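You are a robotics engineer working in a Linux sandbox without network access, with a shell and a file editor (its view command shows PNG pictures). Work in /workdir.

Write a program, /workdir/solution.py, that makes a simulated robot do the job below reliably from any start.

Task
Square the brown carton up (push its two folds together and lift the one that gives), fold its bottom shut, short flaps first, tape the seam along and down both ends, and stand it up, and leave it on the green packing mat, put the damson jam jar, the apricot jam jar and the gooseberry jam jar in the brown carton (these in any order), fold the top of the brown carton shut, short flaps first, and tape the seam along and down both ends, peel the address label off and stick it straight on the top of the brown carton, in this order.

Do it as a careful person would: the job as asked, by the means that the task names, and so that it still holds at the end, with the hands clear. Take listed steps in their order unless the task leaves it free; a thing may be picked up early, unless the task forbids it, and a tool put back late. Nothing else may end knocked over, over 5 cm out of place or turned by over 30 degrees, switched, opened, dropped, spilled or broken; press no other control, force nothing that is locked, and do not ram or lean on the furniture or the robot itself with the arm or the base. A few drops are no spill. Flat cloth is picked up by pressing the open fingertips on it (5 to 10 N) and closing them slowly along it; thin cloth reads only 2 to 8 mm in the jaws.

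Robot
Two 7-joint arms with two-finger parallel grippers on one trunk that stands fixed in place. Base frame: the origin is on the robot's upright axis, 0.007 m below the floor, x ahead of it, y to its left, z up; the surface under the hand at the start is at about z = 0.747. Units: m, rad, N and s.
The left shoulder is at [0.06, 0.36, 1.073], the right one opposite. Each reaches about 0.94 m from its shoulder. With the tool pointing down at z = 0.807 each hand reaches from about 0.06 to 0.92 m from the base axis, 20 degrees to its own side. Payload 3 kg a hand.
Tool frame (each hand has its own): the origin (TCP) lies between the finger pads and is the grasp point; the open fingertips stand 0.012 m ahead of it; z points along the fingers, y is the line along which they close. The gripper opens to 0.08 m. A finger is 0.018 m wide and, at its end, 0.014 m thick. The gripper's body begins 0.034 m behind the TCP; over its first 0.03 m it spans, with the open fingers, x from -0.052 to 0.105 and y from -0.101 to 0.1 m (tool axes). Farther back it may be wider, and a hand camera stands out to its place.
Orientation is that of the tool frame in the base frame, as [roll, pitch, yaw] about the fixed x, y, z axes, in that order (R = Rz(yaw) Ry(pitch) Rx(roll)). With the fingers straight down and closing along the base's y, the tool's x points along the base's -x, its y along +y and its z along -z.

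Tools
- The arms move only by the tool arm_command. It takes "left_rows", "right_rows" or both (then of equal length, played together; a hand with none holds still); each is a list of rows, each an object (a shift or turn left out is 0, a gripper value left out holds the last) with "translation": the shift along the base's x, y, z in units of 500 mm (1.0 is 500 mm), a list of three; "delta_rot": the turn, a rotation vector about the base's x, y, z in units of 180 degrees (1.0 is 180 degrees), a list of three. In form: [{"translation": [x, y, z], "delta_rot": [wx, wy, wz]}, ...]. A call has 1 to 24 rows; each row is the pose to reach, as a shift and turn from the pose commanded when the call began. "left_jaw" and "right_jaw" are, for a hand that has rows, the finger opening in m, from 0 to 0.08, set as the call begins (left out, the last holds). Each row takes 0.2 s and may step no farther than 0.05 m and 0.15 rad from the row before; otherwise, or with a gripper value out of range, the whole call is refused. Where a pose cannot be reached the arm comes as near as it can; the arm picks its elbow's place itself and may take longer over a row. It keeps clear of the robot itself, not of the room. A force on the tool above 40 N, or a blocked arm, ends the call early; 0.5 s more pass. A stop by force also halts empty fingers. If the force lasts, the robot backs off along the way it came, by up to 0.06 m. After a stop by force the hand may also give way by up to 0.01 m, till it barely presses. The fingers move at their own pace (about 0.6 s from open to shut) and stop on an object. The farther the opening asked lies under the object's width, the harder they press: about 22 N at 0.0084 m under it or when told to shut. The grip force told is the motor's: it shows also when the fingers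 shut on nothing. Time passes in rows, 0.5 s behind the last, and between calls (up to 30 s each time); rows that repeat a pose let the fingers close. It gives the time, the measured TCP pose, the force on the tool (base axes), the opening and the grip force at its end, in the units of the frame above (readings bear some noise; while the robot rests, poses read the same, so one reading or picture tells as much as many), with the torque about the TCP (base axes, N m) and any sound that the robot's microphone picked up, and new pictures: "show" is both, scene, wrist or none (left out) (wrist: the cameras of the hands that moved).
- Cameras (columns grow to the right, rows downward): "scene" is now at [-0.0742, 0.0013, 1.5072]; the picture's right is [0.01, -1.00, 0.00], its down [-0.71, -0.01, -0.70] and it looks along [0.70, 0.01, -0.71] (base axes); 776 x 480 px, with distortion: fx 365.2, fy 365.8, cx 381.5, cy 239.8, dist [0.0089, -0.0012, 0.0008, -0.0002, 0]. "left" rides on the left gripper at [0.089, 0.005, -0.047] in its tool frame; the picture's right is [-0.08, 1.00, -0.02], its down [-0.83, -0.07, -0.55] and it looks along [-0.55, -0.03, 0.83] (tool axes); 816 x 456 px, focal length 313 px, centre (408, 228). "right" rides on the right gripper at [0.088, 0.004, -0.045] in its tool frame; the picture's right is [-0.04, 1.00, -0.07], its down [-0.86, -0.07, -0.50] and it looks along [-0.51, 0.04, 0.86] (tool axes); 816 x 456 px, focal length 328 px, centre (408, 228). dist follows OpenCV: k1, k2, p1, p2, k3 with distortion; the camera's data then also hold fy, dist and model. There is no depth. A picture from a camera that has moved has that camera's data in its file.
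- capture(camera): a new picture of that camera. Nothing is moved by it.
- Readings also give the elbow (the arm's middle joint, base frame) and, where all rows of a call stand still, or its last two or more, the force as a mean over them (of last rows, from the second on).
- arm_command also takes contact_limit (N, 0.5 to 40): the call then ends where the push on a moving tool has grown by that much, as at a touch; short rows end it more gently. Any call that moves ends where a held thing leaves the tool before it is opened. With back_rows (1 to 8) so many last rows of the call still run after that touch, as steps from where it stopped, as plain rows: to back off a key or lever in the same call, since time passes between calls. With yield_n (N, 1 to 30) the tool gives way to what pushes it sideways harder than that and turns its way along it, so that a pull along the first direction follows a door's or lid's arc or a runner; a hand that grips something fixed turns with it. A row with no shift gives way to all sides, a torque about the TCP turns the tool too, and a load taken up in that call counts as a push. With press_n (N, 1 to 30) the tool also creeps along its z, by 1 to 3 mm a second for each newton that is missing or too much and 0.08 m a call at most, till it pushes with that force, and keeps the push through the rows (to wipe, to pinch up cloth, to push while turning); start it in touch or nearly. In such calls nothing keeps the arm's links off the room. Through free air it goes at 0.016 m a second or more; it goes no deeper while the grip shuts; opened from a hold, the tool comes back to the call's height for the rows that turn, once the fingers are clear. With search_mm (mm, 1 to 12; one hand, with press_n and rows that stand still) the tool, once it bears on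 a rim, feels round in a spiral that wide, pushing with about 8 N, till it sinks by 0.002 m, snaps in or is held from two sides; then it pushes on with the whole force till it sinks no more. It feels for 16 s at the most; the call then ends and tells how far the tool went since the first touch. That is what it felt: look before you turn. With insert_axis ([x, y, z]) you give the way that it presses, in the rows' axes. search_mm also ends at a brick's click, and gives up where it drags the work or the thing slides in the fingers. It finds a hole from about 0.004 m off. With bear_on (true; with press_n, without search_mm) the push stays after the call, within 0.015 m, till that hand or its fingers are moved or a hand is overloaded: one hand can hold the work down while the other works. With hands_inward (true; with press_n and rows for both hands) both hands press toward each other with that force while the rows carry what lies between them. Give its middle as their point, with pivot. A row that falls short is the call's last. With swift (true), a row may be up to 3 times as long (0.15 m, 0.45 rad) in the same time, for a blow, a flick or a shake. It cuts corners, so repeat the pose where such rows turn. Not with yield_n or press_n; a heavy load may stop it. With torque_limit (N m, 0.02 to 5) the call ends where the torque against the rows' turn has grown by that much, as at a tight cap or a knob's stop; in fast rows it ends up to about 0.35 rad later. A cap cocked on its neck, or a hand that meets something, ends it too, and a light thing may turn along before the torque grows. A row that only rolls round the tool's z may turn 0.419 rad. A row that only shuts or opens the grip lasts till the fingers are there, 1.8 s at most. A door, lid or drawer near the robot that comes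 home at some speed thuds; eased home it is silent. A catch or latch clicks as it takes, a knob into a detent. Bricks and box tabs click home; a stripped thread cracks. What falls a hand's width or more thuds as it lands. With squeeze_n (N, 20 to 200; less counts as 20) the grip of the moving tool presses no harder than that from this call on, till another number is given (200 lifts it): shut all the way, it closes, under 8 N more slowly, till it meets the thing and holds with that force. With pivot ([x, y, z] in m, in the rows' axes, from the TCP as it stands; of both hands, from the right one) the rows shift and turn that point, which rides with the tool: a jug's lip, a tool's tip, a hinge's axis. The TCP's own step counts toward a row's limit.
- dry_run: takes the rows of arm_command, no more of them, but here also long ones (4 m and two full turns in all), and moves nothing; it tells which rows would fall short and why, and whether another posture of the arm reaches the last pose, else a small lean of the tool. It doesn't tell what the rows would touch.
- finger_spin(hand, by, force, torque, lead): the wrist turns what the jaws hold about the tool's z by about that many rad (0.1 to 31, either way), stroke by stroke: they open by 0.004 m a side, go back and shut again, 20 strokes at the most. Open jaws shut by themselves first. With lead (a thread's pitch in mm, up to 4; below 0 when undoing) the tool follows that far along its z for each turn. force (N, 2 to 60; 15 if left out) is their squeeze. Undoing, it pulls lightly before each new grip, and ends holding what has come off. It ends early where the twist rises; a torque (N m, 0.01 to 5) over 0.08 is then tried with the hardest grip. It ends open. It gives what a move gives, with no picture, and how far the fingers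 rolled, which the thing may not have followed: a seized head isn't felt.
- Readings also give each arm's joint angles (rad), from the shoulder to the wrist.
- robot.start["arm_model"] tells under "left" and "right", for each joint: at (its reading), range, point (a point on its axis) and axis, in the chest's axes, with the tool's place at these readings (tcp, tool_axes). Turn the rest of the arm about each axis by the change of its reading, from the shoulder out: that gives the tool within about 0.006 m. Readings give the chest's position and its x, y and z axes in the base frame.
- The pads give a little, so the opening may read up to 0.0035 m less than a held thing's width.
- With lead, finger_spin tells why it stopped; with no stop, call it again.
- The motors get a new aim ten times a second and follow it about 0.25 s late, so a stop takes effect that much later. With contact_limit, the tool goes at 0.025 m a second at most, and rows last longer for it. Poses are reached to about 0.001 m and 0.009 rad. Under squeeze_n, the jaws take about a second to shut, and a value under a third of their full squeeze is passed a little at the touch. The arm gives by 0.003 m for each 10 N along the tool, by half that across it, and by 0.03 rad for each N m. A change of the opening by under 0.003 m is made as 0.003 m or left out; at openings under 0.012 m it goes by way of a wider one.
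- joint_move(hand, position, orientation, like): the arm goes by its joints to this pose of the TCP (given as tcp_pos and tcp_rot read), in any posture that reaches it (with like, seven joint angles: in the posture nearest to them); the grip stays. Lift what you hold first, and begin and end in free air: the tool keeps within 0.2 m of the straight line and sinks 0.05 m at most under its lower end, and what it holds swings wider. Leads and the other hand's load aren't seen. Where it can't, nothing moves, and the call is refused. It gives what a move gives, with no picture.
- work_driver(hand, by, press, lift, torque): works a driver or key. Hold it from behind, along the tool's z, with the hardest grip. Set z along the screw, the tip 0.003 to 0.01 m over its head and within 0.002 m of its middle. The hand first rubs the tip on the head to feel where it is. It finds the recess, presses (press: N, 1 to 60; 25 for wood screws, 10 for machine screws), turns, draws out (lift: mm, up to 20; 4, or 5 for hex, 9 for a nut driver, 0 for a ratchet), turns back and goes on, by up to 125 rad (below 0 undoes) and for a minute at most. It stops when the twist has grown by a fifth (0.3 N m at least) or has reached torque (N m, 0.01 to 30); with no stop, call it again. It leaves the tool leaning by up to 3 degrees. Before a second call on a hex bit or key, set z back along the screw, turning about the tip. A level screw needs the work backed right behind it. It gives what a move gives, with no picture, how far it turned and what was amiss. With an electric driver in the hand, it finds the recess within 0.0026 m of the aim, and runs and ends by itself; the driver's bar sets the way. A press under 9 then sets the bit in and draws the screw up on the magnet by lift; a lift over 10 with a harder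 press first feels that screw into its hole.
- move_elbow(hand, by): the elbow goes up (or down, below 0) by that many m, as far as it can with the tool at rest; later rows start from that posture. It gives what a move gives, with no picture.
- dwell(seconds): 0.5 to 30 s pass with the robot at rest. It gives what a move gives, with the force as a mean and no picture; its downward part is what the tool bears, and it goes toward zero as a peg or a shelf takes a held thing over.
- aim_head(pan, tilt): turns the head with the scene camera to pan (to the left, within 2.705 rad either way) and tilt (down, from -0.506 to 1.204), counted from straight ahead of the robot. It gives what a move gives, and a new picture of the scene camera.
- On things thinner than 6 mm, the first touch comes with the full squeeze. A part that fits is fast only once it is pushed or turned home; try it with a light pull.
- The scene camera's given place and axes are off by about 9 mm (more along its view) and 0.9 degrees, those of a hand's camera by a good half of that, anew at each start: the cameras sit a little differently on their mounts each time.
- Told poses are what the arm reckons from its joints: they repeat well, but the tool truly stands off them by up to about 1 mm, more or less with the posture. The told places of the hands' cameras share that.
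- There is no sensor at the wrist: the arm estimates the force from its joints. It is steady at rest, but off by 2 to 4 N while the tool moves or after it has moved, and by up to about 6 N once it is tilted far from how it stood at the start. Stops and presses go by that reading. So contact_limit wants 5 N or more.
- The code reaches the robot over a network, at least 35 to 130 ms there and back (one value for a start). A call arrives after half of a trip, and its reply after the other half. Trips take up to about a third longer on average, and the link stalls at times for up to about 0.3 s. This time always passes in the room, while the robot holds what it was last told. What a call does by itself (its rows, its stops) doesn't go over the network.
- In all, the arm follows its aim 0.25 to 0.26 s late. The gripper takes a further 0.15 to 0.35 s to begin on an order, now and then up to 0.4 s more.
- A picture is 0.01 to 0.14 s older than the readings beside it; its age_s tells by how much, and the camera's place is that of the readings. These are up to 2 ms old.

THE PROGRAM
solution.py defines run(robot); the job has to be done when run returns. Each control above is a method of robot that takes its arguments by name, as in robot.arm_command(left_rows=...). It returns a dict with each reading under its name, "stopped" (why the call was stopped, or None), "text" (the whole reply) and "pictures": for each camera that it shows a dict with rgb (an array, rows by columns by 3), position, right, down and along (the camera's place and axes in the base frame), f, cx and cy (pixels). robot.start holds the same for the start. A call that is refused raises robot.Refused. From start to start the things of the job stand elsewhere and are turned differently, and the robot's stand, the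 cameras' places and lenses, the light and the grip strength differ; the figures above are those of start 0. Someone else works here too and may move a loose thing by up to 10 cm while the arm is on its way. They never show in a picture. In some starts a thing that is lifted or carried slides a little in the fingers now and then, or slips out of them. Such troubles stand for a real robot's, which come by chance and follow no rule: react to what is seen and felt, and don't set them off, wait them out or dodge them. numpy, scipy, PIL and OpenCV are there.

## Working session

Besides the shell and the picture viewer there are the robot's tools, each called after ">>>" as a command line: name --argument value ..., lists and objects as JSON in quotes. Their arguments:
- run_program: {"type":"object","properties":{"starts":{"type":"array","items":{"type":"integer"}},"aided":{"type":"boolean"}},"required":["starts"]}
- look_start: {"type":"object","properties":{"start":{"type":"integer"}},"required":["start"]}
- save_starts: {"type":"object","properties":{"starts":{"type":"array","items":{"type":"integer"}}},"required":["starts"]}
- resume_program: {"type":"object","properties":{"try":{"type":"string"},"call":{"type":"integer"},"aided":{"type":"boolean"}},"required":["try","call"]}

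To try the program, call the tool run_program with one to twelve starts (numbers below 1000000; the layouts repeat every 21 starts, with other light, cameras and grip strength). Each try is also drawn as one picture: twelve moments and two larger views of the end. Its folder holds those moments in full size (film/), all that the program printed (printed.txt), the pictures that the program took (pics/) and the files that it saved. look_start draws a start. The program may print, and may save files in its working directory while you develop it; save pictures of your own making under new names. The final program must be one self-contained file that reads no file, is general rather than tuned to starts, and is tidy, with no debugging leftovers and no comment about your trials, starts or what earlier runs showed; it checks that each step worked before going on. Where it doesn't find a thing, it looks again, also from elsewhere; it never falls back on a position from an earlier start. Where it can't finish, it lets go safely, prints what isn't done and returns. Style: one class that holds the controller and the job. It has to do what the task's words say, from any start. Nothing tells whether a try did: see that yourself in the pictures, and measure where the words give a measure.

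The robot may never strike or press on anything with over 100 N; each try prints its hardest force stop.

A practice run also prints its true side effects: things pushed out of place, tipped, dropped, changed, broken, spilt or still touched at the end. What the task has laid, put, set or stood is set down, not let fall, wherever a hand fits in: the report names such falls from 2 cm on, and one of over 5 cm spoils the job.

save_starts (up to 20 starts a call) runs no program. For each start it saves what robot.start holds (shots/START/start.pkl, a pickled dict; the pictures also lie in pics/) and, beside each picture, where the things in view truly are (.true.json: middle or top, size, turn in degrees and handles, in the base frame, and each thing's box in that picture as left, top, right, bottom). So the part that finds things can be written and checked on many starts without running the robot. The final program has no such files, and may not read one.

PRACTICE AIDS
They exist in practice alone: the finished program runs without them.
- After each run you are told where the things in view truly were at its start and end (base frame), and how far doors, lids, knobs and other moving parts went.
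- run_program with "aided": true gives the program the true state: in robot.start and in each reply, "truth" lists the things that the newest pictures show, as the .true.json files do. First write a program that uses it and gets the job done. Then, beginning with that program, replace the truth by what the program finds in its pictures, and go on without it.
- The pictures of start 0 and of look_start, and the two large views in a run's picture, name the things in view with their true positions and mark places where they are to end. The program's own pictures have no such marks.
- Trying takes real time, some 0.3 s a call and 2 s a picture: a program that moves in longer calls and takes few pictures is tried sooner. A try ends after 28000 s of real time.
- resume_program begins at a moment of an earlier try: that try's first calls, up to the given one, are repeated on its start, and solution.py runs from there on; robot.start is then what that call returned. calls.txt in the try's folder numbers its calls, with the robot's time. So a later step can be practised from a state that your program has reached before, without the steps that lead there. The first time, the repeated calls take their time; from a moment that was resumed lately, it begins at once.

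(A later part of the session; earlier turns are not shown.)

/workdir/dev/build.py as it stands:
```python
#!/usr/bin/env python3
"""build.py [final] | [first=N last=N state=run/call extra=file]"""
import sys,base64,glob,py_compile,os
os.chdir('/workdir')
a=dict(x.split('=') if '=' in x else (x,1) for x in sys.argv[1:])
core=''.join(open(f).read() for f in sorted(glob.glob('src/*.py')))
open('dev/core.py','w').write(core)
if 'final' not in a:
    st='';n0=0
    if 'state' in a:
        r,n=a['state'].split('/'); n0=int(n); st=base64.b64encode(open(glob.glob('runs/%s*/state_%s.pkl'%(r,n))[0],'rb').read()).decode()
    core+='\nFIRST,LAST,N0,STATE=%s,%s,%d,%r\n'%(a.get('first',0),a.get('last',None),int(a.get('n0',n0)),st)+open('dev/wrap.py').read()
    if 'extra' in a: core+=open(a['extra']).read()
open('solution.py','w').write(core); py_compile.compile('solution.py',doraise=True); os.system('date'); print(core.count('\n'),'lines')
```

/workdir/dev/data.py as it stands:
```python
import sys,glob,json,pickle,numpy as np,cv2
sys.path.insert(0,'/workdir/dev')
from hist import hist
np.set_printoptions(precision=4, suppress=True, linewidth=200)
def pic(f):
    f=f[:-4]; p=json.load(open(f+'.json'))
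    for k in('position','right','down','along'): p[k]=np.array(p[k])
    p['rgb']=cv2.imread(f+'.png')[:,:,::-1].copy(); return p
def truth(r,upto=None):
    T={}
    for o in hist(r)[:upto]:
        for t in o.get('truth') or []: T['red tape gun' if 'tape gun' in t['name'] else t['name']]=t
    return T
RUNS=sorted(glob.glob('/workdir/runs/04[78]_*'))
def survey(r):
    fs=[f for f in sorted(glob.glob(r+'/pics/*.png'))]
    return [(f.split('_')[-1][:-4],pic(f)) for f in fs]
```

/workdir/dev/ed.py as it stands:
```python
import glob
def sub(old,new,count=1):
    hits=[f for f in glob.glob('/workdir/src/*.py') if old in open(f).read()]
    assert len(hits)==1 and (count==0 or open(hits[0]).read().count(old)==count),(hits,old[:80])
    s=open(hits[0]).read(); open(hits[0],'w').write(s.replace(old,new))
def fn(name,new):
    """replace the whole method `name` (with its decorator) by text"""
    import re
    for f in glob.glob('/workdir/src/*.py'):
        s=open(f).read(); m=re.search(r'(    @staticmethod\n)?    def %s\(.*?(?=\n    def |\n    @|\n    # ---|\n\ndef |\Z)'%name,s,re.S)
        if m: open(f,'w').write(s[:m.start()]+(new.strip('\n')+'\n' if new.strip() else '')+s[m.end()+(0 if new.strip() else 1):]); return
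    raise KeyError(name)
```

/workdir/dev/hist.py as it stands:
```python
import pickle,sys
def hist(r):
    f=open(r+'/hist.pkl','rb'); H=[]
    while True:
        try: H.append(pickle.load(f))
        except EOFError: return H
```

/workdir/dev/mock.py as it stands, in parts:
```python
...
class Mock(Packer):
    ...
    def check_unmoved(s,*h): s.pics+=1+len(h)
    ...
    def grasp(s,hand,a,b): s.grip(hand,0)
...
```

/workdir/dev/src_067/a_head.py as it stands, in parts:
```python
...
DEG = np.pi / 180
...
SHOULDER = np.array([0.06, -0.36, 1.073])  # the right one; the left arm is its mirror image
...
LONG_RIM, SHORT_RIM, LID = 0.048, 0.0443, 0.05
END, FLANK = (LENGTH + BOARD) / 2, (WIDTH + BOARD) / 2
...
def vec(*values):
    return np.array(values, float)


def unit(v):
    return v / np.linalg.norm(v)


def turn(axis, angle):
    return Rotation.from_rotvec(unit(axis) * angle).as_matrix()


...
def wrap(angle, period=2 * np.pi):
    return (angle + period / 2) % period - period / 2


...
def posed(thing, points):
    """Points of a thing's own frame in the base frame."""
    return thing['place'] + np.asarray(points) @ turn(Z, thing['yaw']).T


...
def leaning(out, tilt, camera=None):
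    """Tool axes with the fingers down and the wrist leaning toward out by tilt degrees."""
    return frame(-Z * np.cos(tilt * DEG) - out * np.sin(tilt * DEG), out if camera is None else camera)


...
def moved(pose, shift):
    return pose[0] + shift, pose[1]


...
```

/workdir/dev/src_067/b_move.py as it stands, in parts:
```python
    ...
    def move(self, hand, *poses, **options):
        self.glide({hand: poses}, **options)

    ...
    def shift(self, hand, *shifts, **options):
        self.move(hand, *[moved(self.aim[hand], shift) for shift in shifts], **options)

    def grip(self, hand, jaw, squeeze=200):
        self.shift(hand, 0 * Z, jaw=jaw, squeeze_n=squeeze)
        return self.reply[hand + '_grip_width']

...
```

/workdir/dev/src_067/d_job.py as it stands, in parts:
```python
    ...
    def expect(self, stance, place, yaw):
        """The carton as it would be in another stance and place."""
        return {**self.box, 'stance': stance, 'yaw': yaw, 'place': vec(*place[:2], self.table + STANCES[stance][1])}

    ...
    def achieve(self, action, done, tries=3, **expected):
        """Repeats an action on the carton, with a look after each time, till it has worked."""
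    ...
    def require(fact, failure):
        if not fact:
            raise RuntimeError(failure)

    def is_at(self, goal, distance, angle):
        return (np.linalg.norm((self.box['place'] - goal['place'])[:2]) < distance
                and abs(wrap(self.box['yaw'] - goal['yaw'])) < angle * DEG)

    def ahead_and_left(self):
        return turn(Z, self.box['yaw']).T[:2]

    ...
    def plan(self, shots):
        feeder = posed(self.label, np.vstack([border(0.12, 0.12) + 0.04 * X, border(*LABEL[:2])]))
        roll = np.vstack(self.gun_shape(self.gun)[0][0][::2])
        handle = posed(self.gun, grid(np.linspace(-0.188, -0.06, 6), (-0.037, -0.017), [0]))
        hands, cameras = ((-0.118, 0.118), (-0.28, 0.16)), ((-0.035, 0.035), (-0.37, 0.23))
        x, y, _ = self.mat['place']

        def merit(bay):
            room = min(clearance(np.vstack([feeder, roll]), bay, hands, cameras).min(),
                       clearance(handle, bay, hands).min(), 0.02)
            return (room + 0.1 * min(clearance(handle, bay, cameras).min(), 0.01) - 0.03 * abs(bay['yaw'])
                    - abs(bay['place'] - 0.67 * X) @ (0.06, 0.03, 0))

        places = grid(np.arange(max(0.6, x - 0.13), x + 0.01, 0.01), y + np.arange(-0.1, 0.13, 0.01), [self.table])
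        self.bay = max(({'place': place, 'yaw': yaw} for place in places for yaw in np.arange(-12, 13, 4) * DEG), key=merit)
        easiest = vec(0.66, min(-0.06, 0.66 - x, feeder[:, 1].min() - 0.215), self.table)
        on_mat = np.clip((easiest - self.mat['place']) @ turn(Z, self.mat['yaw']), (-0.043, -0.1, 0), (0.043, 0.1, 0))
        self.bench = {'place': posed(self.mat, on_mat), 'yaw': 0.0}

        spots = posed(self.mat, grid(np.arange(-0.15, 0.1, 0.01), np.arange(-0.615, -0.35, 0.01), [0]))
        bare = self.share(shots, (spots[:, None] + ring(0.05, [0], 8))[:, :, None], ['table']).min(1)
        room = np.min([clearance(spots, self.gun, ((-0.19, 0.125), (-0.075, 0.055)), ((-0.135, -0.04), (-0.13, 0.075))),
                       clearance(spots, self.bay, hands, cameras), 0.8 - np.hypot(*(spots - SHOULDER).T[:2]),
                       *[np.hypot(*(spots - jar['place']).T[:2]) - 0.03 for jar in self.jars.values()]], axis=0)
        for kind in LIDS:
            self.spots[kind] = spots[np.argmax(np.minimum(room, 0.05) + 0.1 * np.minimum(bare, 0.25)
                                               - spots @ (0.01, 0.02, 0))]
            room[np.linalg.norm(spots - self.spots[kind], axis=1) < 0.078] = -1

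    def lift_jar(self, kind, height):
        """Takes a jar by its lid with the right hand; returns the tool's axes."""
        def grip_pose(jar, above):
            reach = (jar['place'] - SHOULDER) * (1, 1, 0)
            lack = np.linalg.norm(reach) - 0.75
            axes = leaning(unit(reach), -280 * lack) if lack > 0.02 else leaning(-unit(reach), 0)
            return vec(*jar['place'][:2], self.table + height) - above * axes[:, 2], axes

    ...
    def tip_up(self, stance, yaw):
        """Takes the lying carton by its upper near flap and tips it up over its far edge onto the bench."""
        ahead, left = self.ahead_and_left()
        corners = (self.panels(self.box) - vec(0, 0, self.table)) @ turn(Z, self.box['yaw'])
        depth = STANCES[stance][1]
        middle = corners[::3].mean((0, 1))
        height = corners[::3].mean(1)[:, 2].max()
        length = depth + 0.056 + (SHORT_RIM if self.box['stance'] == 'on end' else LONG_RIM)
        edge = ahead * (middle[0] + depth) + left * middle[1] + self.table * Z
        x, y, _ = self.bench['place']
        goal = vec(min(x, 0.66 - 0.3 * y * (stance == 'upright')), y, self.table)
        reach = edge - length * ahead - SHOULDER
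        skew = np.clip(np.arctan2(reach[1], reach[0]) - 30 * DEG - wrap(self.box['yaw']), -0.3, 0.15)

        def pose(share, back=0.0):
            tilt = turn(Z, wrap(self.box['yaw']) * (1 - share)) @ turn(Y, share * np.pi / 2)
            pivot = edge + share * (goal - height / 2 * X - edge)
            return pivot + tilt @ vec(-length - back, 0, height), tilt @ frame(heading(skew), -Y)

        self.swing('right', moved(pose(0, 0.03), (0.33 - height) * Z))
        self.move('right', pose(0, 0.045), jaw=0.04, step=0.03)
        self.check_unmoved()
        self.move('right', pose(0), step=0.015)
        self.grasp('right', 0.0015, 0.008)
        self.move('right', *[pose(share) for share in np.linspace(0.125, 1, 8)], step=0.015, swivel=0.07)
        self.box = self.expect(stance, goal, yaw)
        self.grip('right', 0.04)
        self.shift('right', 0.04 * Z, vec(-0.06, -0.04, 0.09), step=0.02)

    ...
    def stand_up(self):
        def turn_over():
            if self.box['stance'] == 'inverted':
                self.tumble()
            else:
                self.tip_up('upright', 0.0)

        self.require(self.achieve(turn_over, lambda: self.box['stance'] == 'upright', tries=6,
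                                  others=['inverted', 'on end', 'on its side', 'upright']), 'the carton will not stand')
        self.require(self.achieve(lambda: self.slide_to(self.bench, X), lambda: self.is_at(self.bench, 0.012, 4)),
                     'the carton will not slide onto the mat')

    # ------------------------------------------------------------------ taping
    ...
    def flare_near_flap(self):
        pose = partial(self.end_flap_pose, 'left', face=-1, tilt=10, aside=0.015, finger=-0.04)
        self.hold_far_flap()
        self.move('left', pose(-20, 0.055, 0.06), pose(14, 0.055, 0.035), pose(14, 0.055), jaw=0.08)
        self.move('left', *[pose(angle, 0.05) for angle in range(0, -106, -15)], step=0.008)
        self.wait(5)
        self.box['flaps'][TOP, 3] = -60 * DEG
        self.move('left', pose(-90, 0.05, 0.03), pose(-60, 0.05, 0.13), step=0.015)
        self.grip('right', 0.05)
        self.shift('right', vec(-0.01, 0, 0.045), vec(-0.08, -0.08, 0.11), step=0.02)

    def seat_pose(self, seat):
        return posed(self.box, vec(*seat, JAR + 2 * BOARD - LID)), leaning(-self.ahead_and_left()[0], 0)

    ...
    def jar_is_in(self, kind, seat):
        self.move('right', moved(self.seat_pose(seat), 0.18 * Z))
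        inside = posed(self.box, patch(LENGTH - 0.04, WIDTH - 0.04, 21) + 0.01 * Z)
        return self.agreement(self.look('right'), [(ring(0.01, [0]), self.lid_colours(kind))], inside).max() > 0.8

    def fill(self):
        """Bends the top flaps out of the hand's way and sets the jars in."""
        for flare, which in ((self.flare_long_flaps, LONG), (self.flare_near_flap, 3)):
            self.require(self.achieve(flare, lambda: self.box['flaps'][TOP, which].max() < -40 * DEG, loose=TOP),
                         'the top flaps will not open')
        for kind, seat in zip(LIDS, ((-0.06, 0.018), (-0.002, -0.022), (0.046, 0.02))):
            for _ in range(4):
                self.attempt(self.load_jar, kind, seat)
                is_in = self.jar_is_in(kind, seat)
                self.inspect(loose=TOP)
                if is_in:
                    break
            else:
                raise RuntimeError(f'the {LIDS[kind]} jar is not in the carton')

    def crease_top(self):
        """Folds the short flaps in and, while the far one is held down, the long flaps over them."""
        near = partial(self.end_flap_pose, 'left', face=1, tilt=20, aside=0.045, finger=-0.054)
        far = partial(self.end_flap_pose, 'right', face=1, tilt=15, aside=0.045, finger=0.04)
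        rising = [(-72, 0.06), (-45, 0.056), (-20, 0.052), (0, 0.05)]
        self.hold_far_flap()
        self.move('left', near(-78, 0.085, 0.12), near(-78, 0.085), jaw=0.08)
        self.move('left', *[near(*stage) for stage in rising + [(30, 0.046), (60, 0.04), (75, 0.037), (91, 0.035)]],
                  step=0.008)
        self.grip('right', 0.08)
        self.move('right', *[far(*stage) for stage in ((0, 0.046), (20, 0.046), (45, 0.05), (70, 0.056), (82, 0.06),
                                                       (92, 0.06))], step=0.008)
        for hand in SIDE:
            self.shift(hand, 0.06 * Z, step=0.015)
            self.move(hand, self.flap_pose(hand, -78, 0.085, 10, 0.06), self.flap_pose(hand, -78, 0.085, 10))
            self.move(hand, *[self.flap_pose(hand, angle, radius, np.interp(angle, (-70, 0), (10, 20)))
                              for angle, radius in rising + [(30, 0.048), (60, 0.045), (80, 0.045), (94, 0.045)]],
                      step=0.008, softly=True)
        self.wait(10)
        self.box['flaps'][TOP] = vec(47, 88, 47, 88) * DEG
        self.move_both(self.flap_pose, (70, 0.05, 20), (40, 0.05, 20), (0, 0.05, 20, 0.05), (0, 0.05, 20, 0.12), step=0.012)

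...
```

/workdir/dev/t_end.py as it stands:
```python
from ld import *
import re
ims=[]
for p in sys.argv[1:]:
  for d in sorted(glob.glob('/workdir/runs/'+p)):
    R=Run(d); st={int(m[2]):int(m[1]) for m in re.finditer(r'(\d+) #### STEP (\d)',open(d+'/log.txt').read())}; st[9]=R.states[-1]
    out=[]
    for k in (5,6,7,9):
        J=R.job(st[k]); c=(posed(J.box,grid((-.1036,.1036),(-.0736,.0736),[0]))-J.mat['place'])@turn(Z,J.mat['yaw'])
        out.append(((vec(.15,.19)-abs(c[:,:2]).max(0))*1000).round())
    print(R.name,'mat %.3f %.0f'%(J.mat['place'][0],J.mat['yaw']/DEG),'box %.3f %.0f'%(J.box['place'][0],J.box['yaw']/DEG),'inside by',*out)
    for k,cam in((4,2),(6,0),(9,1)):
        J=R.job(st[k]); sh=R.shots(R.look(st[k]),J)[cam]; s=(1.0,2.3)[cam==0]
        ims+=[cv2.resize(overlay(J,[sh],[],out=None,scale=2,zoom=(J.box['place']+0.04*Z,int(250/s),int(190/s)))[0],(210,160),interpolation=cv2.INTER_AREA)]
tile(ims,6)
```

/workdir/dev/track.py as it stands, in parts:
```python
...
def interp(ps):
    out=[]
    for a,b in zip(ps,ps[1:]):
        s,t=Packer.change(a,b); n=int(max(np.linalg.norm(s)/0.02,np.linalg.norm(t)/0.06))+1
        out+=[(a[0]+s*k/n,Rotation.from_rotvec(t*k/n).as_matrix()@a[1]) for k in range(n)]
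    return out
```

View /workdir/pics/m.png

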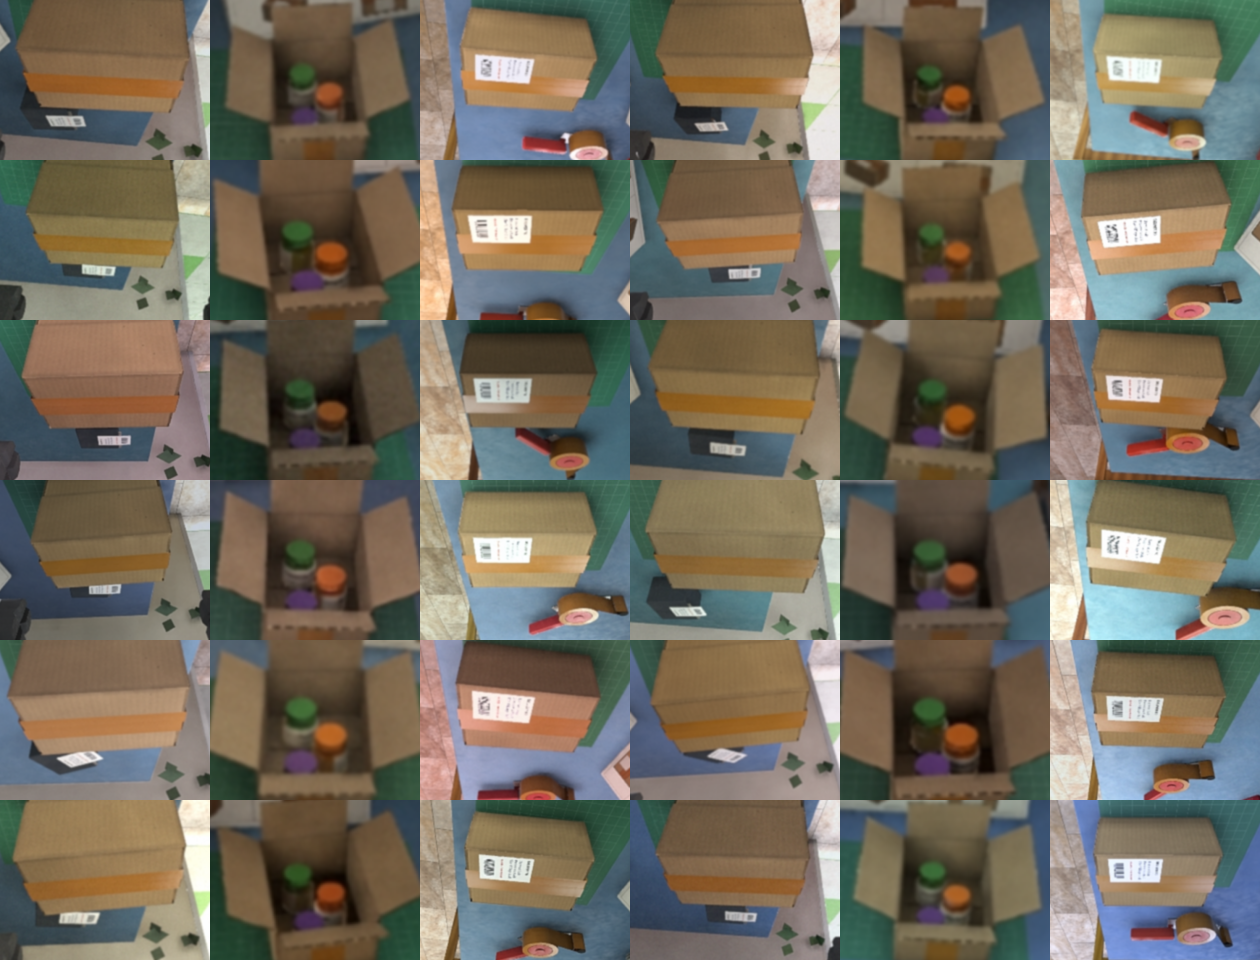

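```bash
cd /workdir/dev; export OMP_NUM_THREADS=1; cat mock.py; for r in 85 88 91; do awk '/STEP 4/{p=1} /STEP 6/{p=0} p' ../runs/067_start$r/log.txt | grep -E "==|slide_to" | sed -E 's/ +/ /g' | cut -c1-75 | head -12; grep bench ../runs/067_start$r/log.txt; done
```

```text
"""mock.py [layouts...] [-v]: kinematic dry run of the whole job, lists reach and clearance troubles"""
import sys,os,pickle,glob,numpy as np
os.chdir('/tmp'); sys.path.insert(0,'/workdir/dev')
import lib1,data
exec(''.join(open(f).read() for f in sorted(glob.glob('/workdir/src/*.py'))))
np.set_printoptions(precision=3,suppress=True,linewidth=200)
L=pickle.load(open('/workdir/dev/lay.pkl','rb')); L=list(L.values())
def boxdist(C,S):
    o=S[0]; E=np.array([S[4]-o,S[2]-o,S[1]-o]); n=np.linalg.norm(E,axis=1); q=abs((C-S.mean(0))@(E.T/n))-n/2
HANDPTS=np.vstack([grid((-0.032,0,0.032),np.linspace(-0.1,0.1,9),(-0.036,-0.07,-0.1)),grid((-0.052,),(-0.02,0.02),(-0.06,-0.1)),grid((0.06,0.085,0.105),(-0.03,0,0.03),(-0.04,-0.08))])
GUN=[grid((-.05,.05),(-.022,.022),(0,.055))@turn(Z,a*DEG) for a in(0,45,90,135)]+[grid((.03,.12),(-.073,-.02),(0,.055)),grid((-.188,-.06),(-.038,-.016),(0,.044))]
class Fake:
    class Refused(Exception): pass
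    def __init__(s):
        s.P={'left':(vec(.6,.2,1.09),leaning(-X,0)),'right':(vec(.507,-.274,1.033),leaning(-X,0))}; s.q={h:None for h in SIDE}; s.jaw={h:.08 for h in SIDE}; s.t=0; s.S={}; s.rep={}; s.n=0; s.trace=[]
        s.start=s.reply()
    def reply(s):
        o={'t':s.t,'stopped':None,'text':''}
        for h in SIDE: o.update({h+'_tcp_pos':s.P[h][0].tolist(),h+'_tcp_rot':Rotation.from_matrix(s.P[h][1]).as_euler('xyz').tolist(),h+'_wrist_force':[0,0,0],h+'_grip_width':s.jaw[h] or 0.022})
        return o
    def who(s):
        f=sys._getframe(1); c=[]
        while f:
            n=f.f_code.co_name
            if hasattr(Packer,n) and n not in('order','glide','move','shift','move_both','attempt','achieve','work','swing','grip','grasp','touch','home_in','inspect'): c.append(n+(':%d'%f.f_lineno if not c else ''))
            f=f.f_back
        return c[0] if c else 'inspect'
    def note(s,h,k,v):
        d=s.rep.setdefault((s.w,h[0]),{}); d[k]=min(d.get(k,9),v)
    def at(s,h,p,R,free=False):
        s.P[h]=(p,R); b=lib1.bestq(h,p,R,None if free else s.q[h]); J=s.job
        s.trace.append((s.w,h,p,R))
        if b is None:
            u=unit(SHOULDER*(1,-SIDE[h],1)-p); s.note(h,'REACH',-next((d for d in(.005,.01,.02,.03,.05,.08) if lib1.bestq(h,p+d*u,R)),1)); return
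        if not free and s.q[h] is not None: s.note(h,'jump',0.6-abs(b['q']-s.q[h]).max())
        s.q[h]=b['q']; C,r=s.S[h]=lib1.spheres(p,R,b,s.jaw[h])
        H=p+HANDPTS@R.T; A=np.vstack([C[:10],H]); ra=np.r_[r[:10],np.zeros(len(H))]
        s.note(h,'table',(A[:,2]-ra).min()-J.table)
        if J.box is not None and not s.w.startswith(('tip_up','tumble','slide_to','push_square','drag')): s.note(h,'carton',min((boxdist(A,S)-ra).min() for S in J.panels(J.box)))
        A=np.vstack([A,C[17:]]); ra=np.r_[ra,r[17:]]
        if J.label:
            s.note(h,'feeder',(boxdist(A,posed(J.label,grid((-.02,.1),(-.06,.06),(-.075,0))))-ra).min())
            if not s.w.startswith(('take_gun','return_gun','lay_tape')): s.note(h,'gun',min((boxdist(A,posed(J.gun,g))-ra).min() for g in GUN))
            for k,j in J.jars.items():
                if k!=J.cur: q=A-j['place']; q=np.c_[np.hypot(q[:,0],q[:,1])-0.026,q[:,2]]; s.note(h,'jar',(np.linalg.norm(np.maximum(q,0),axis=1)+np.minimum(q.max(1),0)-ra).min())
        if len(s.S)==2: s.note(h,'arms',lib1.gap(*s.S.values()))
    def arm_command(s,**kw):
        s.w=s.who(); P0=dict(s.P); hs=[h for h in SIDE if h+'_rows' in kw]; s.n+=1
        for h in hs: s.jaw[h]=kw.get(h+'_jaw',s.jaw[h]); assert 0<=s.jaw[h]<=0.08
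        for i in range(len(kw[hs[0]+'_rows'])):
            for h in hs:
                r=kw[h+'_rows'][i]; p=P0[h][0]+vec(*r['translation'])*.5; R=Rotation.from_rotvec(vec(*r['delta_rot'])*np.pi).as_matrix()@P0[h][1]
                a,b=Packer.change(s.P[h],(p,R)); assert np.linalg.norm(a)<=.05 and np.linalg.norm(b)<=.15
                s.at(h,p,R)
            s.t+=.2
        s.t+=.6; return s.reply()
    def joint_move(s,hand,position,orientation,like):
        s.w=s.who()+'J'; s.n+=1; p0,R0=s.P[hand]; p,R=vec(*position),Rotation.from_euler('xyz',orientation).as_matrix()
        s.note(hand,'jmlow',min(p0[2],p[2])-s.job.table-0.13)
        s.at(hand,p,R,True); s.t+=2.5; return s.reply()
    def dwell(s,seconds): s.t+=seconds; return s.reply()
class Mock(Packer):
    cur=None; pics=0
    def look(s,*c): s.pics+=len(c); return []
    def check_unmoved(s,*h): s.pics+=1+len(h)
    def calibrate(s,d): pass
    def find_carton(s,shots,box,loose): return {**box,'match':1}
    def survey(s):
        d=pickle.loads(pickle.dumps(L[s.i])); s.table=d['table']; s.tour()
        s.box={**d['box'],'stance':'lying'}; s.mat,s.gun,s.label,s.trim=d['mat'],d['gun'],d['label'],d['trim']; s.jars=dict(zip(LIDS,d['jars']))
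        sh=[s.develop(c,p) for c,p in data.survey([r for r in data.RUNS if r.endswith('start%d'%(42+s.i))][0])[3:]]; s.balance(sh); s.plan(sh)
    def home_in(s,hand,name,find,thing,hover): hover(thing); s.pics+=2; return thing
    def lift_jar(s,kind,h): s.cur=kind; return Packer.lift_jar(s,kind,h)
    def park_jar(s,kind): Packer.park_jar(s,kind); s.cur=None
    def touch(s,hand,depth): s.shift(hand,-0.009*Z); return 0.007
    def grasp(s,hand,a,b): s.grip(hand,0)
    def heard(s,x): return s.robot.n%4==0 or sys._getframe(1).f_lineno>sys._getframe(1).f_code.co_firstlineno+7
    def gauge_gun(s): return np.zeros(3)
    def jar_is_in(s,k,seat): s.move('right', moved(s.seat_pose(seat), 0.18 * Z)); s.jars.pop(k); return True
    def tape_cover(s): return 1
    def holds_label(s): return True
    laid=False
    def lay_label(s): Packer.lay_label(s); s.laid=True
    def find_label(s,*a): return None
    def find_stuck_label(s): return s.laid and {**s.box,'place':posed(s.box,vec(-0.036,0.035,LID))}
def go(i):
    f=Fake(); m=Mock(f); m.i=i; f.job=m; m.work(); return f,m
if __name__=='__main__':
    ids=[int(a) for a in sys.argv[1:] if a.isdigit()] or range(21); agg={}
    from multiprocessing import Pool
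    def one(i):
        sys.stdout=open('/dev/null','w'); f,m=go(i); return SimpleNamespace(t=f.t,n=f.n,rep=f.rep),SimpleNamespace(pics=m.pics,bay=m.bay,bench=m.bench,spots=m.spots)
    for i,(f,m) in zip(ids,Pool(2).map(one,ids)):
        if '-q' not in sys.argv: print(i,'t %.0f calls %d pics %d'%(f.t,f.n,m.pics),'bay',m.bay['place'][:2],round(m.bay['yaw']/DEG),'bench',m.bench['place'][:2],*[v[:2] for v in m.spots.values()])
        for k,d in f.rep.items():
            for a,v in d.items():
                if v<(float(os.environ.get('LIM',0.004)) if a!='jump' else 0): agg.setdefault((k,a),[]).append((i,v))
    for (k,a),v in agg.items():
      if a!='carton' or '-c' in sys.argv: print(*k,a,'min %.3f'%min(x for _,x in v),'all' if len(v)==len(ids) else [i for i,_ in v])
288 == inspect on end [ 0.702 -0.113 0.853] yaw 2.0 ang 90.2 [90. 90. 90. 9
304 == inspect upright [ 0.697 -0.113 0.799] yaw 0.5 ang 90.3 [90. 90. 90. 
305 t516 slide_to<act:948 R[ 0.799 -0.112 0.944] F[ 0 -2 0] w0.0499 
308 t518 slide_to<act:950 R[ 0.798 -0.111 0.899] F[ 0 -1 0] w0.0499 
310 t523 slide_to<act:952 R[ 0.816 -0.113 0.899] F[-1 -1 1] w0.0033 
311 t524 grip<slide_to:204 R[ 0.816 -0.113 0.899] F[-1 -1 1] w0.0403 
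312 t526 slide_to<act:955 R[ 0.776 -0.153 0.979] F[1 0 0] w0.0403 
319 == inspect upright [ 0.714 -0.114 0.799] yaw 0.4 ang 90.4 [90. 90. 90. 
333 == inspect upright [ 0.714 -0.114 0.799] yaw 0.4 ang 90.3 [ 90. 90. 90.
351 == inspect upright [ 0.715 -0.114 0.799] yaw 0.6 ang 90.1 [ 89. 90. 90.
377 == inspect upright [ 0.715 -0.114 0.799] yaw 0.6 ang 90.0 [ 89. 90. 89.
402 == inspect upright [ 0.715 -0.116 0.799] yaw 0.5 ang 90.0 [ 89. 90. 89.
    bench [ 0.714 -0.113  0.748] 0.0 0.00
274 == inspect on end [ 0.701 -0.077 0.847] yaw 1.5 ang 90.3 [90. 90. 90. 9
290 == inspect upright [ 0.683 -0.077 0.794] yaw 0.1 ang 89.9 [90. 90. 90. 
304 == inspect upright [ 0.683 -0.077 0.794] yaw -0.1 ang 89.9 [ 90. 90. 90
322 == inspect upright [ 0.683 -0.076 0.794] yaw -0.3 ang 89.8 [ 89. 90. 89
348 == inspect upright [ 0.683 -0.076 0.794] yaw -0.4 ang 89.8 [ 89. 90. 89
374 == inspect upright [ 0.684 -0.079 0.794] yaw -0.8 ang 89.8 [ 89. 90. 89
399 == inspect upright [ 0.684 -0.078 0.794] yaw -0.3 ang 89.7 [ 89. 90. 89
    bench [ 0.694 -0.077  0.744] 0.0 0.00
288 == inspect on end [ 0.699 -0.075 0.85 ] yaw 2.8 ang 89.5 [90. 90. 90. 9
304 == inspect upright [ 0.683 -0.076 0.796] yaw -0.4 ang 89.5 [90. 90. 90.
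305 t476 slide_to<act:948 R[ 0.785 -0.077 0.942] F[-1 1 1] w0.0499 
308 t479 slide_to<act:950 R[ 0.785 -0.077 0.896] F[-1 0 0] w0.0499 
310 t482 slide_to<act:952 R[ 0.822 -0.077 0.896] F[-1 0 -1] w0.0033 
311 t483 grip<slide_to:204 R[ 0.822 -0.077 0.896] F[-1 1 0] w0.0404 
312 t485 slide_to<act:955 R[ 0.782 -0.116 0.976] F[ 0 2 -1] w0.0404 
319 == inspect upright [ 0.72 -0.076 0.796] yaw -0.4 ang 89.5 [90. 90. 90. 
333 == inspect upright [ 0.719 -0.076 0.796] yaw -0.5 ang 89.5 [ 90. 90. 90
351 == inspect upright [ 0.719 -0.075 0.796] yaw -1.1 ang 89.4 [ 89. 90. 89
377 == inspect upright [ 0.719 -0.075 0.796] yaw -1.1 ang 89.5 [ 89. 90. 89
408 == inspect upright [ 0.719 -0.079 0.796] yaw -1.6 ang 89.6 [ 89. 90. 89
    bench [ 0.721 -0.076  0.745] 0.0 0.00
```

```bash
cd /workdir/dev; export OMP_NUM_THREADS=1; cat > _e.py <<'E'
from ed import *
sub("""(-0.043, -0.1, 0), (0.043, 0.1, 0))
        self.bench = {'place': posed(self.mat, on_mat), 'yaw': 0.0}
""","""(-0.028, -0.085, 0), (0.028, 0.085, 0))
        place = posed(self.mat, on_mat)
        self.bench = {'place': place, 'yaw': np.clip(min(self.mat['yaw'], 3 * (0.7 - place[0])), -0.14, 0)}
""")
fn('slide_to','''    def pinch_pose(self, box, wall, aside=0.0):
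        """The hand on the standing flap in that direction of the carton's frame; the far one is bent in, for reach."""
        side = turn(Z, box['yaw']) @ np.cross(wall, Z)
        crease = posed(box, wall * (END, FLANK, 0) + (SHORT_RIM if wall[0] else LONG_RIM) * Z)
        bend = turn(side, 6 * DEG * wall[0])
        return crease + aside * side + bend @ Z * 0.057, bend @ leaning(side, 15)

    def slide_to(self, goal, wall):
        """Slides and turns the standing carton by one flap."""
        start = dict(self.box)

        def pose(share):
            return self.pinch_pose({'place': start['place'] + share * (goal['place'] - start['place']) * (1, 1, 0),
                                    'yaw': start['yaw'] + share * wrap(goal['yaw'] - start['yaw'])}, wall)

        self.move('right', moved(pose(0), 0.045 * Z), jaw=0.05)
        self.check_unmoved()
        self.move('right', pose(0), step=0.015)
        self.grasp('right', 0.0015, 0.008)
        self.move('right', *[pose(share) for share in np.linspace(0.125, 1, 8)], step=0.015, swivel=0.1)
        self.box = self.expect(start['stance'], goal['place'], goal['yaw'])
        self.grip('right', 0.04)
        self.shift('right', 0.04 * Z, vec(-0.04, -0.04, 0.08), step=0.02)
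''')
sub("""        ahead, left = self.ahead_and_left()
        pose = posed(self.box, vec(END, -0.03, SHORT_RIM + 0.058)), leaning(-left, 15)
        self.move('right', moved(pose, 0.045 * Z - 0.015 * ahead), jaw=0.06)
        self.check_unmoved()
        self.move('right', moved(pose, -0.005 * ahead), pose, step=0.02)
""","""        pose = self.pinch_pose(self.box, X, 0.03)
        self.move('right', moved(pose, 0.045 * Z - 0.01 * X), jaw=0.06)
        self.check_unmoved()
        self.move('right', pose, step=0.02)
""")
sub("""        self.require(self.achieve(lambda: self.slide_to(self.bench, X), lambda: self.is_at(self.bench, 0.012, 4)),
                     'the carton will not slide onto the mat')
""","""        self.achieve(lambda: self.slide_to(self.bench, X), lambda: self.is_at(self.bench, 0.005, 2))
        self.require(self.is_at(self.bench, 0.02, 8), 'the carton will not slide onto the mat')
""")
E
python _e.py; ./build.py; timeout 570 python mock.py -q 2>&1 | grep -v jump
```

```text
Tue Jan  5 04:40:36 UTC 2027
1495 lines
crease_top:1275 l arms min -0.007 all
crease_top:1273 r arms min -0.006 all
crease_top:1275 r arms min 0.003 [1, 2, 7, 13]
crease_top:1280 l arms min 0.001 [1, 2, 4, 6, 7, 10, 11, 12, 13, 14, 15, 17, 18]
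crease_top:1280 r arms min -0.000 [1, 2, 4, 6, 7, 10, 11, 12, 13, 14, 15, 17, 18, 19]
flare_near_flap:1219 l arms min -0.004 [10, 12]
flare_near_flap:1220 l arms min 0.004 [10]
lay_tape:1154 r REACH min -0.005 [19]
load_jar:1234 r REACH min -0.010 [19]
load_jar:1235 r REACH min -0.005 [19]
load_jar:1236 r REACH min -0.005 [19]
load_jar:1237 r REACH min -0.005 [19]
jar_is_in:80 r REACH min -0.020 [19]
```

```bash
cd /workdir/dev; export OMP_NUM_THREADS=1; for n in 1154 1219 1273 1275 1280; do sed -n ${n}p core.py; done; grep -n "def spheres" -A22 lib1.py | cut -c1-220; cat > _a.py <<'E'
from ld import *
import collections
A=collections.OrderedDict()
for d in sorted(glob.glob('/workdir/runs/067_*')):
    for o in hist(d):
        if o['call']!='capture' and ('crease_top' in o['who'] or 'flare_near' in o['who']):
            A.setdefault(o['who'],[]).append(o['left_wrist_force']+o['right_wrist_force'])
for k,v in A.items(): v=np.array(v); print(k,v.mean(0).round(),abs(v).max(0).round())
E
python _a.py
```

```text
            press_on(1, depth, 87)
        self.move('left', pose(-20, 0.055, 0.06), pose(14, 0.055, 0.035), pose(14, 0.055), jaw=0.08)
            self.shift(hand, 0.06 * Z, step=0.015)
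            self.move(hand, *[self.flap_pose(hand, angle, radius, np.interp(angle, (-70, 0), (10, 20)))
        self.move_both(self.flap_pose, (70, 0.05, 20), (40, 0.05, 20), (0, 0.05, 20, 0.05), (0, 0.05, 20, 0.12), step=0.012)
44:def spheres(p,R,b,jaw=0.04):
45-    x,y,z=R.T; O7=p-0.207*z; W,f,n6=b['W'],b['f'],b['n6']
46-    S=[(b['E'],0.09)]+[(W-t*f,0.06) for t in(0.38,0.3,0.22)]+[(W-t*f+0.085*n6,0.05) for t in(0,0.06,0.12)]+[(W,0.055),(O7,0.052),(O7+0.06*z,0.047)]
47-    S+=[(p+R@V(0,t,-0.066),0.036) for t in(-0.07,-0.035,0,0.035,0.07)]+[(p+R@V(0.085,t,-0.06),0.024) for t in(-0.02,0.02)]
48-    S+=[(p+R@V(0,t*(jaw/2+0.008),zz),0.011) for t in(-1,1) for zz in(0.002,-0.02)]
49-    return np.array([s[0] for s in S]),np.array([s[1] for s in S])
50-def chk(h,poses,zt=0.747,tag=''):
51-    near=None;out=[]
52-    for p,R in poses:
53-        b=bestq(h,p,R,near)
54-        if b is None: print(tag,'  NONE',p); out.append(None); continue
55-        near=b['q']; C,r=spheres(p,R,b); low=C[:,2]-r-zt
56-        print(tag,' q',b['q'].round(2),'mg %.2f Ez %.2f armlow %.3f handlow %.3f'%(b['mg'],b['E'][2],low[:10].min(),low[10:17].min()),'W',b['W'].round(2))
57-        out.append((C,r))
58-    return out
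59-def gap(A,B): return (np.linalg.norm(A[0][:,None]-B[0][None],axis=2)-A[1][:,None]-B[1][None]).min()
60-LOG=open('log.txt','w')
61-def log(*a): print(*a,file=LOG,flush=True)
62-class Base:
63-    def __init__(s,robot,model=None):
64-        s.r=robot; s.last=robot.start
65-        if 'left_tcp_pos' not in s.last: s.last=robot.dwell(seconds=0.5)
66-        s.cmd={h:s.meas(h) for h in('left','right')}
hold_far_flap<flare_near_flap:1206 [ 0. -0. -0. -0. -0. -0.] [2. 2. 2. 3. 2. 2.]
hold_far_flap<flare_near_flap:1208 [ 0. -0.  0. -1. -0. -0.] [3. 2. 2. 2. 2. 3.]
flare_near_flap<act:1215 [-0. -0.  0. -0. -0. -0.] [2. 2. 2. 2. 3. 2.]
flare_near_flap<act:1216 [-0. -1.  6. -1. -1.  0.] [2. 2. 8. 3. 1. 2.]
wait<flare_near_flap:212 [ 0. -1.  5. -1. -1.  0.] [2. 3. 7. 3. 2. 2.]
flare_near_flap<act:1219 [ 0. -0. -0. -0. -0.  0.] [2. 3. 2. 2. 2. 2.]
grip<flare_near_flap:204 [ 0. -0. -0. -0. -0.  0.] [2. 3. 2. 2. 2. 2.]
flare_near_flap<act:1221 [ 0. -0.  0.  0. -0. -1.] [2. 3. 3. 2. 2. 2.]
hold_far_flap<crease_top:1206 [-0. -0.  0. -0. -0. -0.] [2. 1. 2. 2. 3. 2.]
hold_far_flap<crease_top:1208 [-0. -0.  0. -0. -0. -1.] [2. 2. 3. 2. 2. 2.]
crease_top<act:1262 [-0.  0.  0. -0. -1. -0.] [2. 1. 3. 2. 4. 4.]
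crease_top<act:1263 [ 3.  0.  6.  1. -1. -0.] [6. 3. 8. 3. 3. 2.]
grip<crease_top:204 [ 3. -0.  5. -0. -1. -0.] [6. 3. 8. 2. 2. 3.]
crease_top<act:1266 [ 0.  0.  3.  1. -1.  5.] [3. 2. 5. 3. 3. 6.]
crease_top<act:1269 [-2.  1.  8.  1. -0.  2.] [ 9.  6. 20.  3.  3.  6.]
crease_top<act:1270 [-2.  1.  9.  1. -0.  2.] [ 9.  5. 21.  4.  2.  7.]
crease_top<act:1271 [-4.  2. 14.  0. -1.  8.] [10.  6. 20.  6.  6. 18.]
wait<crease_top:212 [-3.  2. 15. -3. -2. 16.] [ 7.  4. 19.  5.  6. 18.]
crease_top<act:1276 [-0.  0. -0. -0. -0. -1.] [2. 2. 3. 3. 1. 3.]
```

```bash
cd /workdir/dev; export OMP_NUM_THREADS=1; cat > _e.py <<'E'
from ed import *
sub("(-0.028, -0.085, 0), (0.028, 0.085, 0))","(-0.028, -0.09, 0), (0.028, 0.09, 0))")
sub("""        self.bench = {'place': place, 'yaw': np.clip(min(self.mat['yaw'], 3 * (0.7 - place[0])), -0.14, 0)}
""","""        lack = np.hypot(*(place - SHOULDER)[:2]) - 0.68
        self.bench = {'place': place, 'yaw': np.clip(min(self.mat['yaw'] / 2, -2.2 * lack), -0.14, 0)}
""")
sub("((-0.06, 0.018), (-0.002, -0.022), (0.046, 0.02))","((-0.06, -0.018), (-0.002, 0.022), (0.046, -0.02))")
sub("face=1, tilt=15, aside=0.045, finger=0.04)","face=1, tilt=17, aside=0.045, finger=0.04)")
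sub("np.interp(angle, (-70, 0), (10, 20)))","np.interp(angle, (-70, 0, 60), (10, 20, 23)))")
sub("(70, 0.05, 20), (40, 0.05, 20), (0, 0.05, 20, 0.05), (0, 0.05, 20, 0.12), step=0.012)","(70, 0.05, 22), (40, 0.05, 21), (0, 0.05, 20, 0.05), (0, 0.05, 20, 0.12), step=0.012)")
sub("face=-1, tilt=10, aside=0.015, finger=-0.04)","face=-1, tilt=12, aside=0.015, finger=-0.04)")
sub("self.move('right', moved(self.seat_pose(seat), 0.18 * Z))","self.move('right', moved(self.seat_pose(seat), 0.16 * Z))")
E
python _e.py; ./build.py; timeout 570 python mock.py -c 2>&1 | grep -v jump | sed -E 's/t [0-9]+ calls.*bench/bench/; s/\] \[.*/]/' | paste -sd';' | cut -c1-3500
```

```text
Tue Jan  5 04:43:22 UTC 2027
1496 lines
0 bench [ 0.683 -0.062];1 bench [ 0.728 -0.105];2 bench [ 0.73  -0.101];3 bench [ 0.682 -0.061];4 bench [ 0.71  -0.078];5 bench [ 0.695 -0.014];6 bench [ 0.697 -0.07 ];7 bench [ 0.737 -0.065];8 bench [ 0.674 -0.061];9 bench [ 0.687 -0.1  ];10 bench [ 0.701 -0.184];11 bench [ 0.702 -0.075];12 bench [ 0.716 -0.142];13 bench [ 0.737 -0.091];14 bench [ 0.723 -0.063];15 bench [ 0.726 -0.105];16 bench [ 0.701 -0.06 ];17 bench [ 0.692 -0.097];18 bench [ 0.706 -0.085];19 bench [0.719 0.007];20 bench [ 0.697 -0.046];crease_bottom_short_flaps:976 l carton min -0.001 all;crease_bottom_short_flaps:976 r carton min -0.001 all;lay_tape:1152 l carton min -0.001 all;flare_long_flaps:1204 l carton min 0.003 all;flare_long_flaps:1204 r carton min 0.003 all;flare_near_flap:1221 l carton min 0.002 all;load_jar:1236 r carton min -0.001 all;load_jar:1237 r carton min -0.002 all;load_jar:1238 r carton min 0.000 all;load_jar:1239 r carton min -0.001 all;crease_top:1268 l carton min 0.000 all;crease_top:1271 r carton min -0.002 all;crease_top:1274 l carton min 0.000 all;crease_top:1276 l carton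 min -0.001 all;crease_top:1274 r carton min -0.002 all;crease_top:1276 r carton min -0.001 all;flare_near_flap:1220 l arms min -0.001 [10, 12]
```

```bash
cd /workdir/dev; grep -c "home_in<home_in" ../runs/0[56]*/log.txt | grep -v ":0"; grep -l "has moved" ../runs/0[56]*/log.txt; for d in ../runs/067_*; do echo -n "$(basename $d | cut -c10-): "; grep -E "== inspect|STEP" $d/log.txt | awk '/STEP/{printf " |"; next} {printf "%s", "i"} END{print ""}'; done; grep -h "== inspect" ../runs/067*/log.txt | awk '{print $NF}' | sort -n | head -12 | paste -sd' '; grep -h "homed.*jar" ../runs/067*/log.txt | awk '{print $(NF-1)}' | sort -n | head -8 | paste -sd' '; grep -h "END" ../runs/067*/log.txt | awk '{print $NF}' | paste -sd' '
```

```text
../runs/050_start0/log.txt:1
../runs/050_start14/log.txt:6
../runs/051_start0/log.txt:5
../runs/052_start14/log.txt:5
../runs/052_start5/log.txt:7
../runs/059_start64/log.txt:1
../runs/059_start66/log.txt:1
../runs/059_start69/log.txt:1
../runs/059_start70/log.txt:2
../runs/059_start72/log.txt:1
../runs/059_start73/log.txt:1
../runs/064_start71/log.txt:2
../runs/064_start75/log.txt:1
../runs/064_start78/log.txt:5
../runs/064_start82/log.txt:1
../runs/064_start83/log.txt:1
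../runs/067_start84/log.txt:1
../runs/067_start86/log.txt:1
../runs/067_start91/log.txt:1
../runs/067_start92/log.txt:1
../runs/059_start65/log.txt
84:  |ii |i |iiii |i |ii |iiiii |i |i |ii
85:  |iii |i |iiii |i |iii |iiiii |i |i |ii
86:  |ii |i |iiii |i |iii |iiiii |i |i |ii
87:  |ii |i |iiii |i |ii |iiiii |i |i |ii
88:  |ii |i |iiii |i |ii |iiiii |i |i |ii
89:  |ii |i |iiii |i |iii |iiiii |i |i |ii
90:  |ii |i |iiii |i |ii |iiiii |i |i |ii
91:  |iii |i |iiii |i |iii |iiiii |i |i |ii
92:  |iii |i |iiii |i |ii |iiiii |i |i |ii
93:  |iii |i |iiii |i |ii |iiiii |i |i |ii
94:  |iii |i |iiii |i |ii |iiiii |i |i |ii
95:  |iii |i |iiii |i |ii |iiiii |i |i |ii
0.66 0.66 0.66 0.69 0.69 0.70 0.71 0.71 0.71 0.71 0.71 0.72
0.67 0.70 0.73 0.74 0.77 0.78 0.78 0.78
38 38 39 37 37 38 37 39 39 39 38 38
```

```bash
cd /workdir/dev; for r in 067_start84 067_start86 067_start91 067_start92 064_start75 064_start82 064_start83; do echo "-- $r"; grep -E "^    jars" ../runs/$r/log.txt | sed -E 's/array//g; s/ +/ /g; s/spots.*//'; grep -A6 "home_in<home_in" ../runs/$r/log.txt | grep -E "home_in<home_in|homed" | sed -E 's/ +/ /g' | cut -c1-90; done
```

```text
-- 067_start84
 jars [([ 0.517, -0.105, 0.81 ]), ([ 0.552, -0.331, 0.81 ]), ([ 0.77 , -0.298, 0.811])] 
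24 t35 home_in<home_in:681 R[ 0.552 -0.33 0.916] F[ 1 0 -2] w0.0622 
 homed apricot jar [ 0.567 -0.276 0.808] 0.0 0.88 []
-- 067_start86
 jars [([ 0.613, -0.372, 0.81 ]), ([ 0.727, -0.4 , 0.811]), ([ 0.84 , -0.422, 0.811])] 
24 t36 home_in<home_in:681 R[ 0.612 -0.372 0.916] F[-1 1 -2] w0.0619 
 homed damson jar [ 0.594 -0.441 0.811] 0.0 0.81 []
-- 067_start91
 jars [([ 0.597, -0.224, 0.808]), ([ 0.691, -0.228, 0.809]), ([ 0.855, -0.21 , 0.808])] 
383 t591 home_in<home_in:681 R[ 0.682 -0.59 0.919] F[-1 0 -2] w0.0616 
 homed apricot jar [ 0.697 -0.514 0.811] 0.0 0.88 []
-- 067_start92
 jars [([ 0.833, -0.317, 0.793]), ([ 0.628, -0.288, 0.793]), ([ 0.745, -0.278, 0.793])] 
341 t544 home_in<home_in:681 R[ 0.5 -0.671 0.903] F[0 0 1] w0.0618 
 homed damson jar [ 0.514 -0.574 0.793] 0.0 0.82 []
-- 064_start75
 jars [([ 0.619, -0.431, 0.796]), ([ 0.741, -0.388, 0.797]), ([ 0.87 , -0.39 , 0.797])] 
430 t711 home_in<home_in:678 R[ 0.623 -0.748 0.906] F[ 0 1 -1] w0.0619 
 homed apricot jar [ 0.548 -0.726 0.793] 0.0 0.85 [([0.547, -0.723, 0.764], -4.0)]
-- 064_start82
 jars [([ 0.595, -0.135, 0.804]), ([ 0.696, -0.15 , 0.805]), ([ 0.852, -0.136, 0.805])] 
50 t76 home_in<home_in:678 R[ 0.835 -0.141 0.91 ] F[0 1 1] w0.0623 
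 homed gooseberry jar [ 0.776 -0.147 0.804] 0.0 0.93 [([0.775, -0.148, 0.776], -126.0)]
-- 064_start83
 jars [([ 0.584, -0.192, 0.806]), ([ 0.727, -0.194, 0.806]), ([ 0.812, -0.208, 0.806])] 
24 t33 home_in<home_in:678 R[ 0.584 -0.193 0.915] F[ 2 0 -2] w0.0621 
 homed damson jar [ 0.664 -0.212 0.806] 0.0 0.90 [([0.665, -0.213, 0.776], -83.0)]
```

```bash
cd /workdir/dev; export OMP_NUM_THREADS=1; cat > _e.py <<'E'
from ed import *
sub("""        def grip_pose(jar, above):
            reach = (jar['place'] - SHOULDER) * (1, 1, 0)
            lack = np.linalg.norm(reach) - 0.75
            axes = leaning(unit(reach), -280 * lack) if lack > 0.02 else leaning(-unit(reach), 0)
""","""        def finger_room(jar, out):
            gaps = [np.linalg.norm(jar['place'] + offset * np.cross(out, Z) - other['place'])
                    for name, other in self.jars.items() if name != kind for offset in (-0.04, 0.04)]
            return min([0.037, *gaps])

        def grip_pose(jar, above):
            reach = (jar['place'] - SHOULDER) * (1, 1, 0)
            lack = np.linalg.norm(reach) - 0.75
            out = max((turn(Z, twist) @ unit(reach) for twist in (0, 0.3, -0.3, 0.6, -0.6)), key=partial(finger_room, jar))
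            axes = leaning(out, -280 * lack / (out @ unit(reach))) if lack > 0.02 else leaning(-out, 0)
""")
sub("""                if is_in:
                    break
""","""                if is_in:
                    del self.jars[kind]
                    break
""")
E
python _e.py; sed -i 's/ s.jars.pop(k); return True/ return True/; s/s.seat_pose(seat), 0.18/s.seat_pose(seat), 0.16/' mock.py; ./build.py; timeout 570 python mock.py -q 2>&1 | grep -v jump
```

```text
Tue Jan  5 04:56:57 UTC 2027
1503 lines
flare_near_flap:1226 l arms min -0.001 [10, 12]
```

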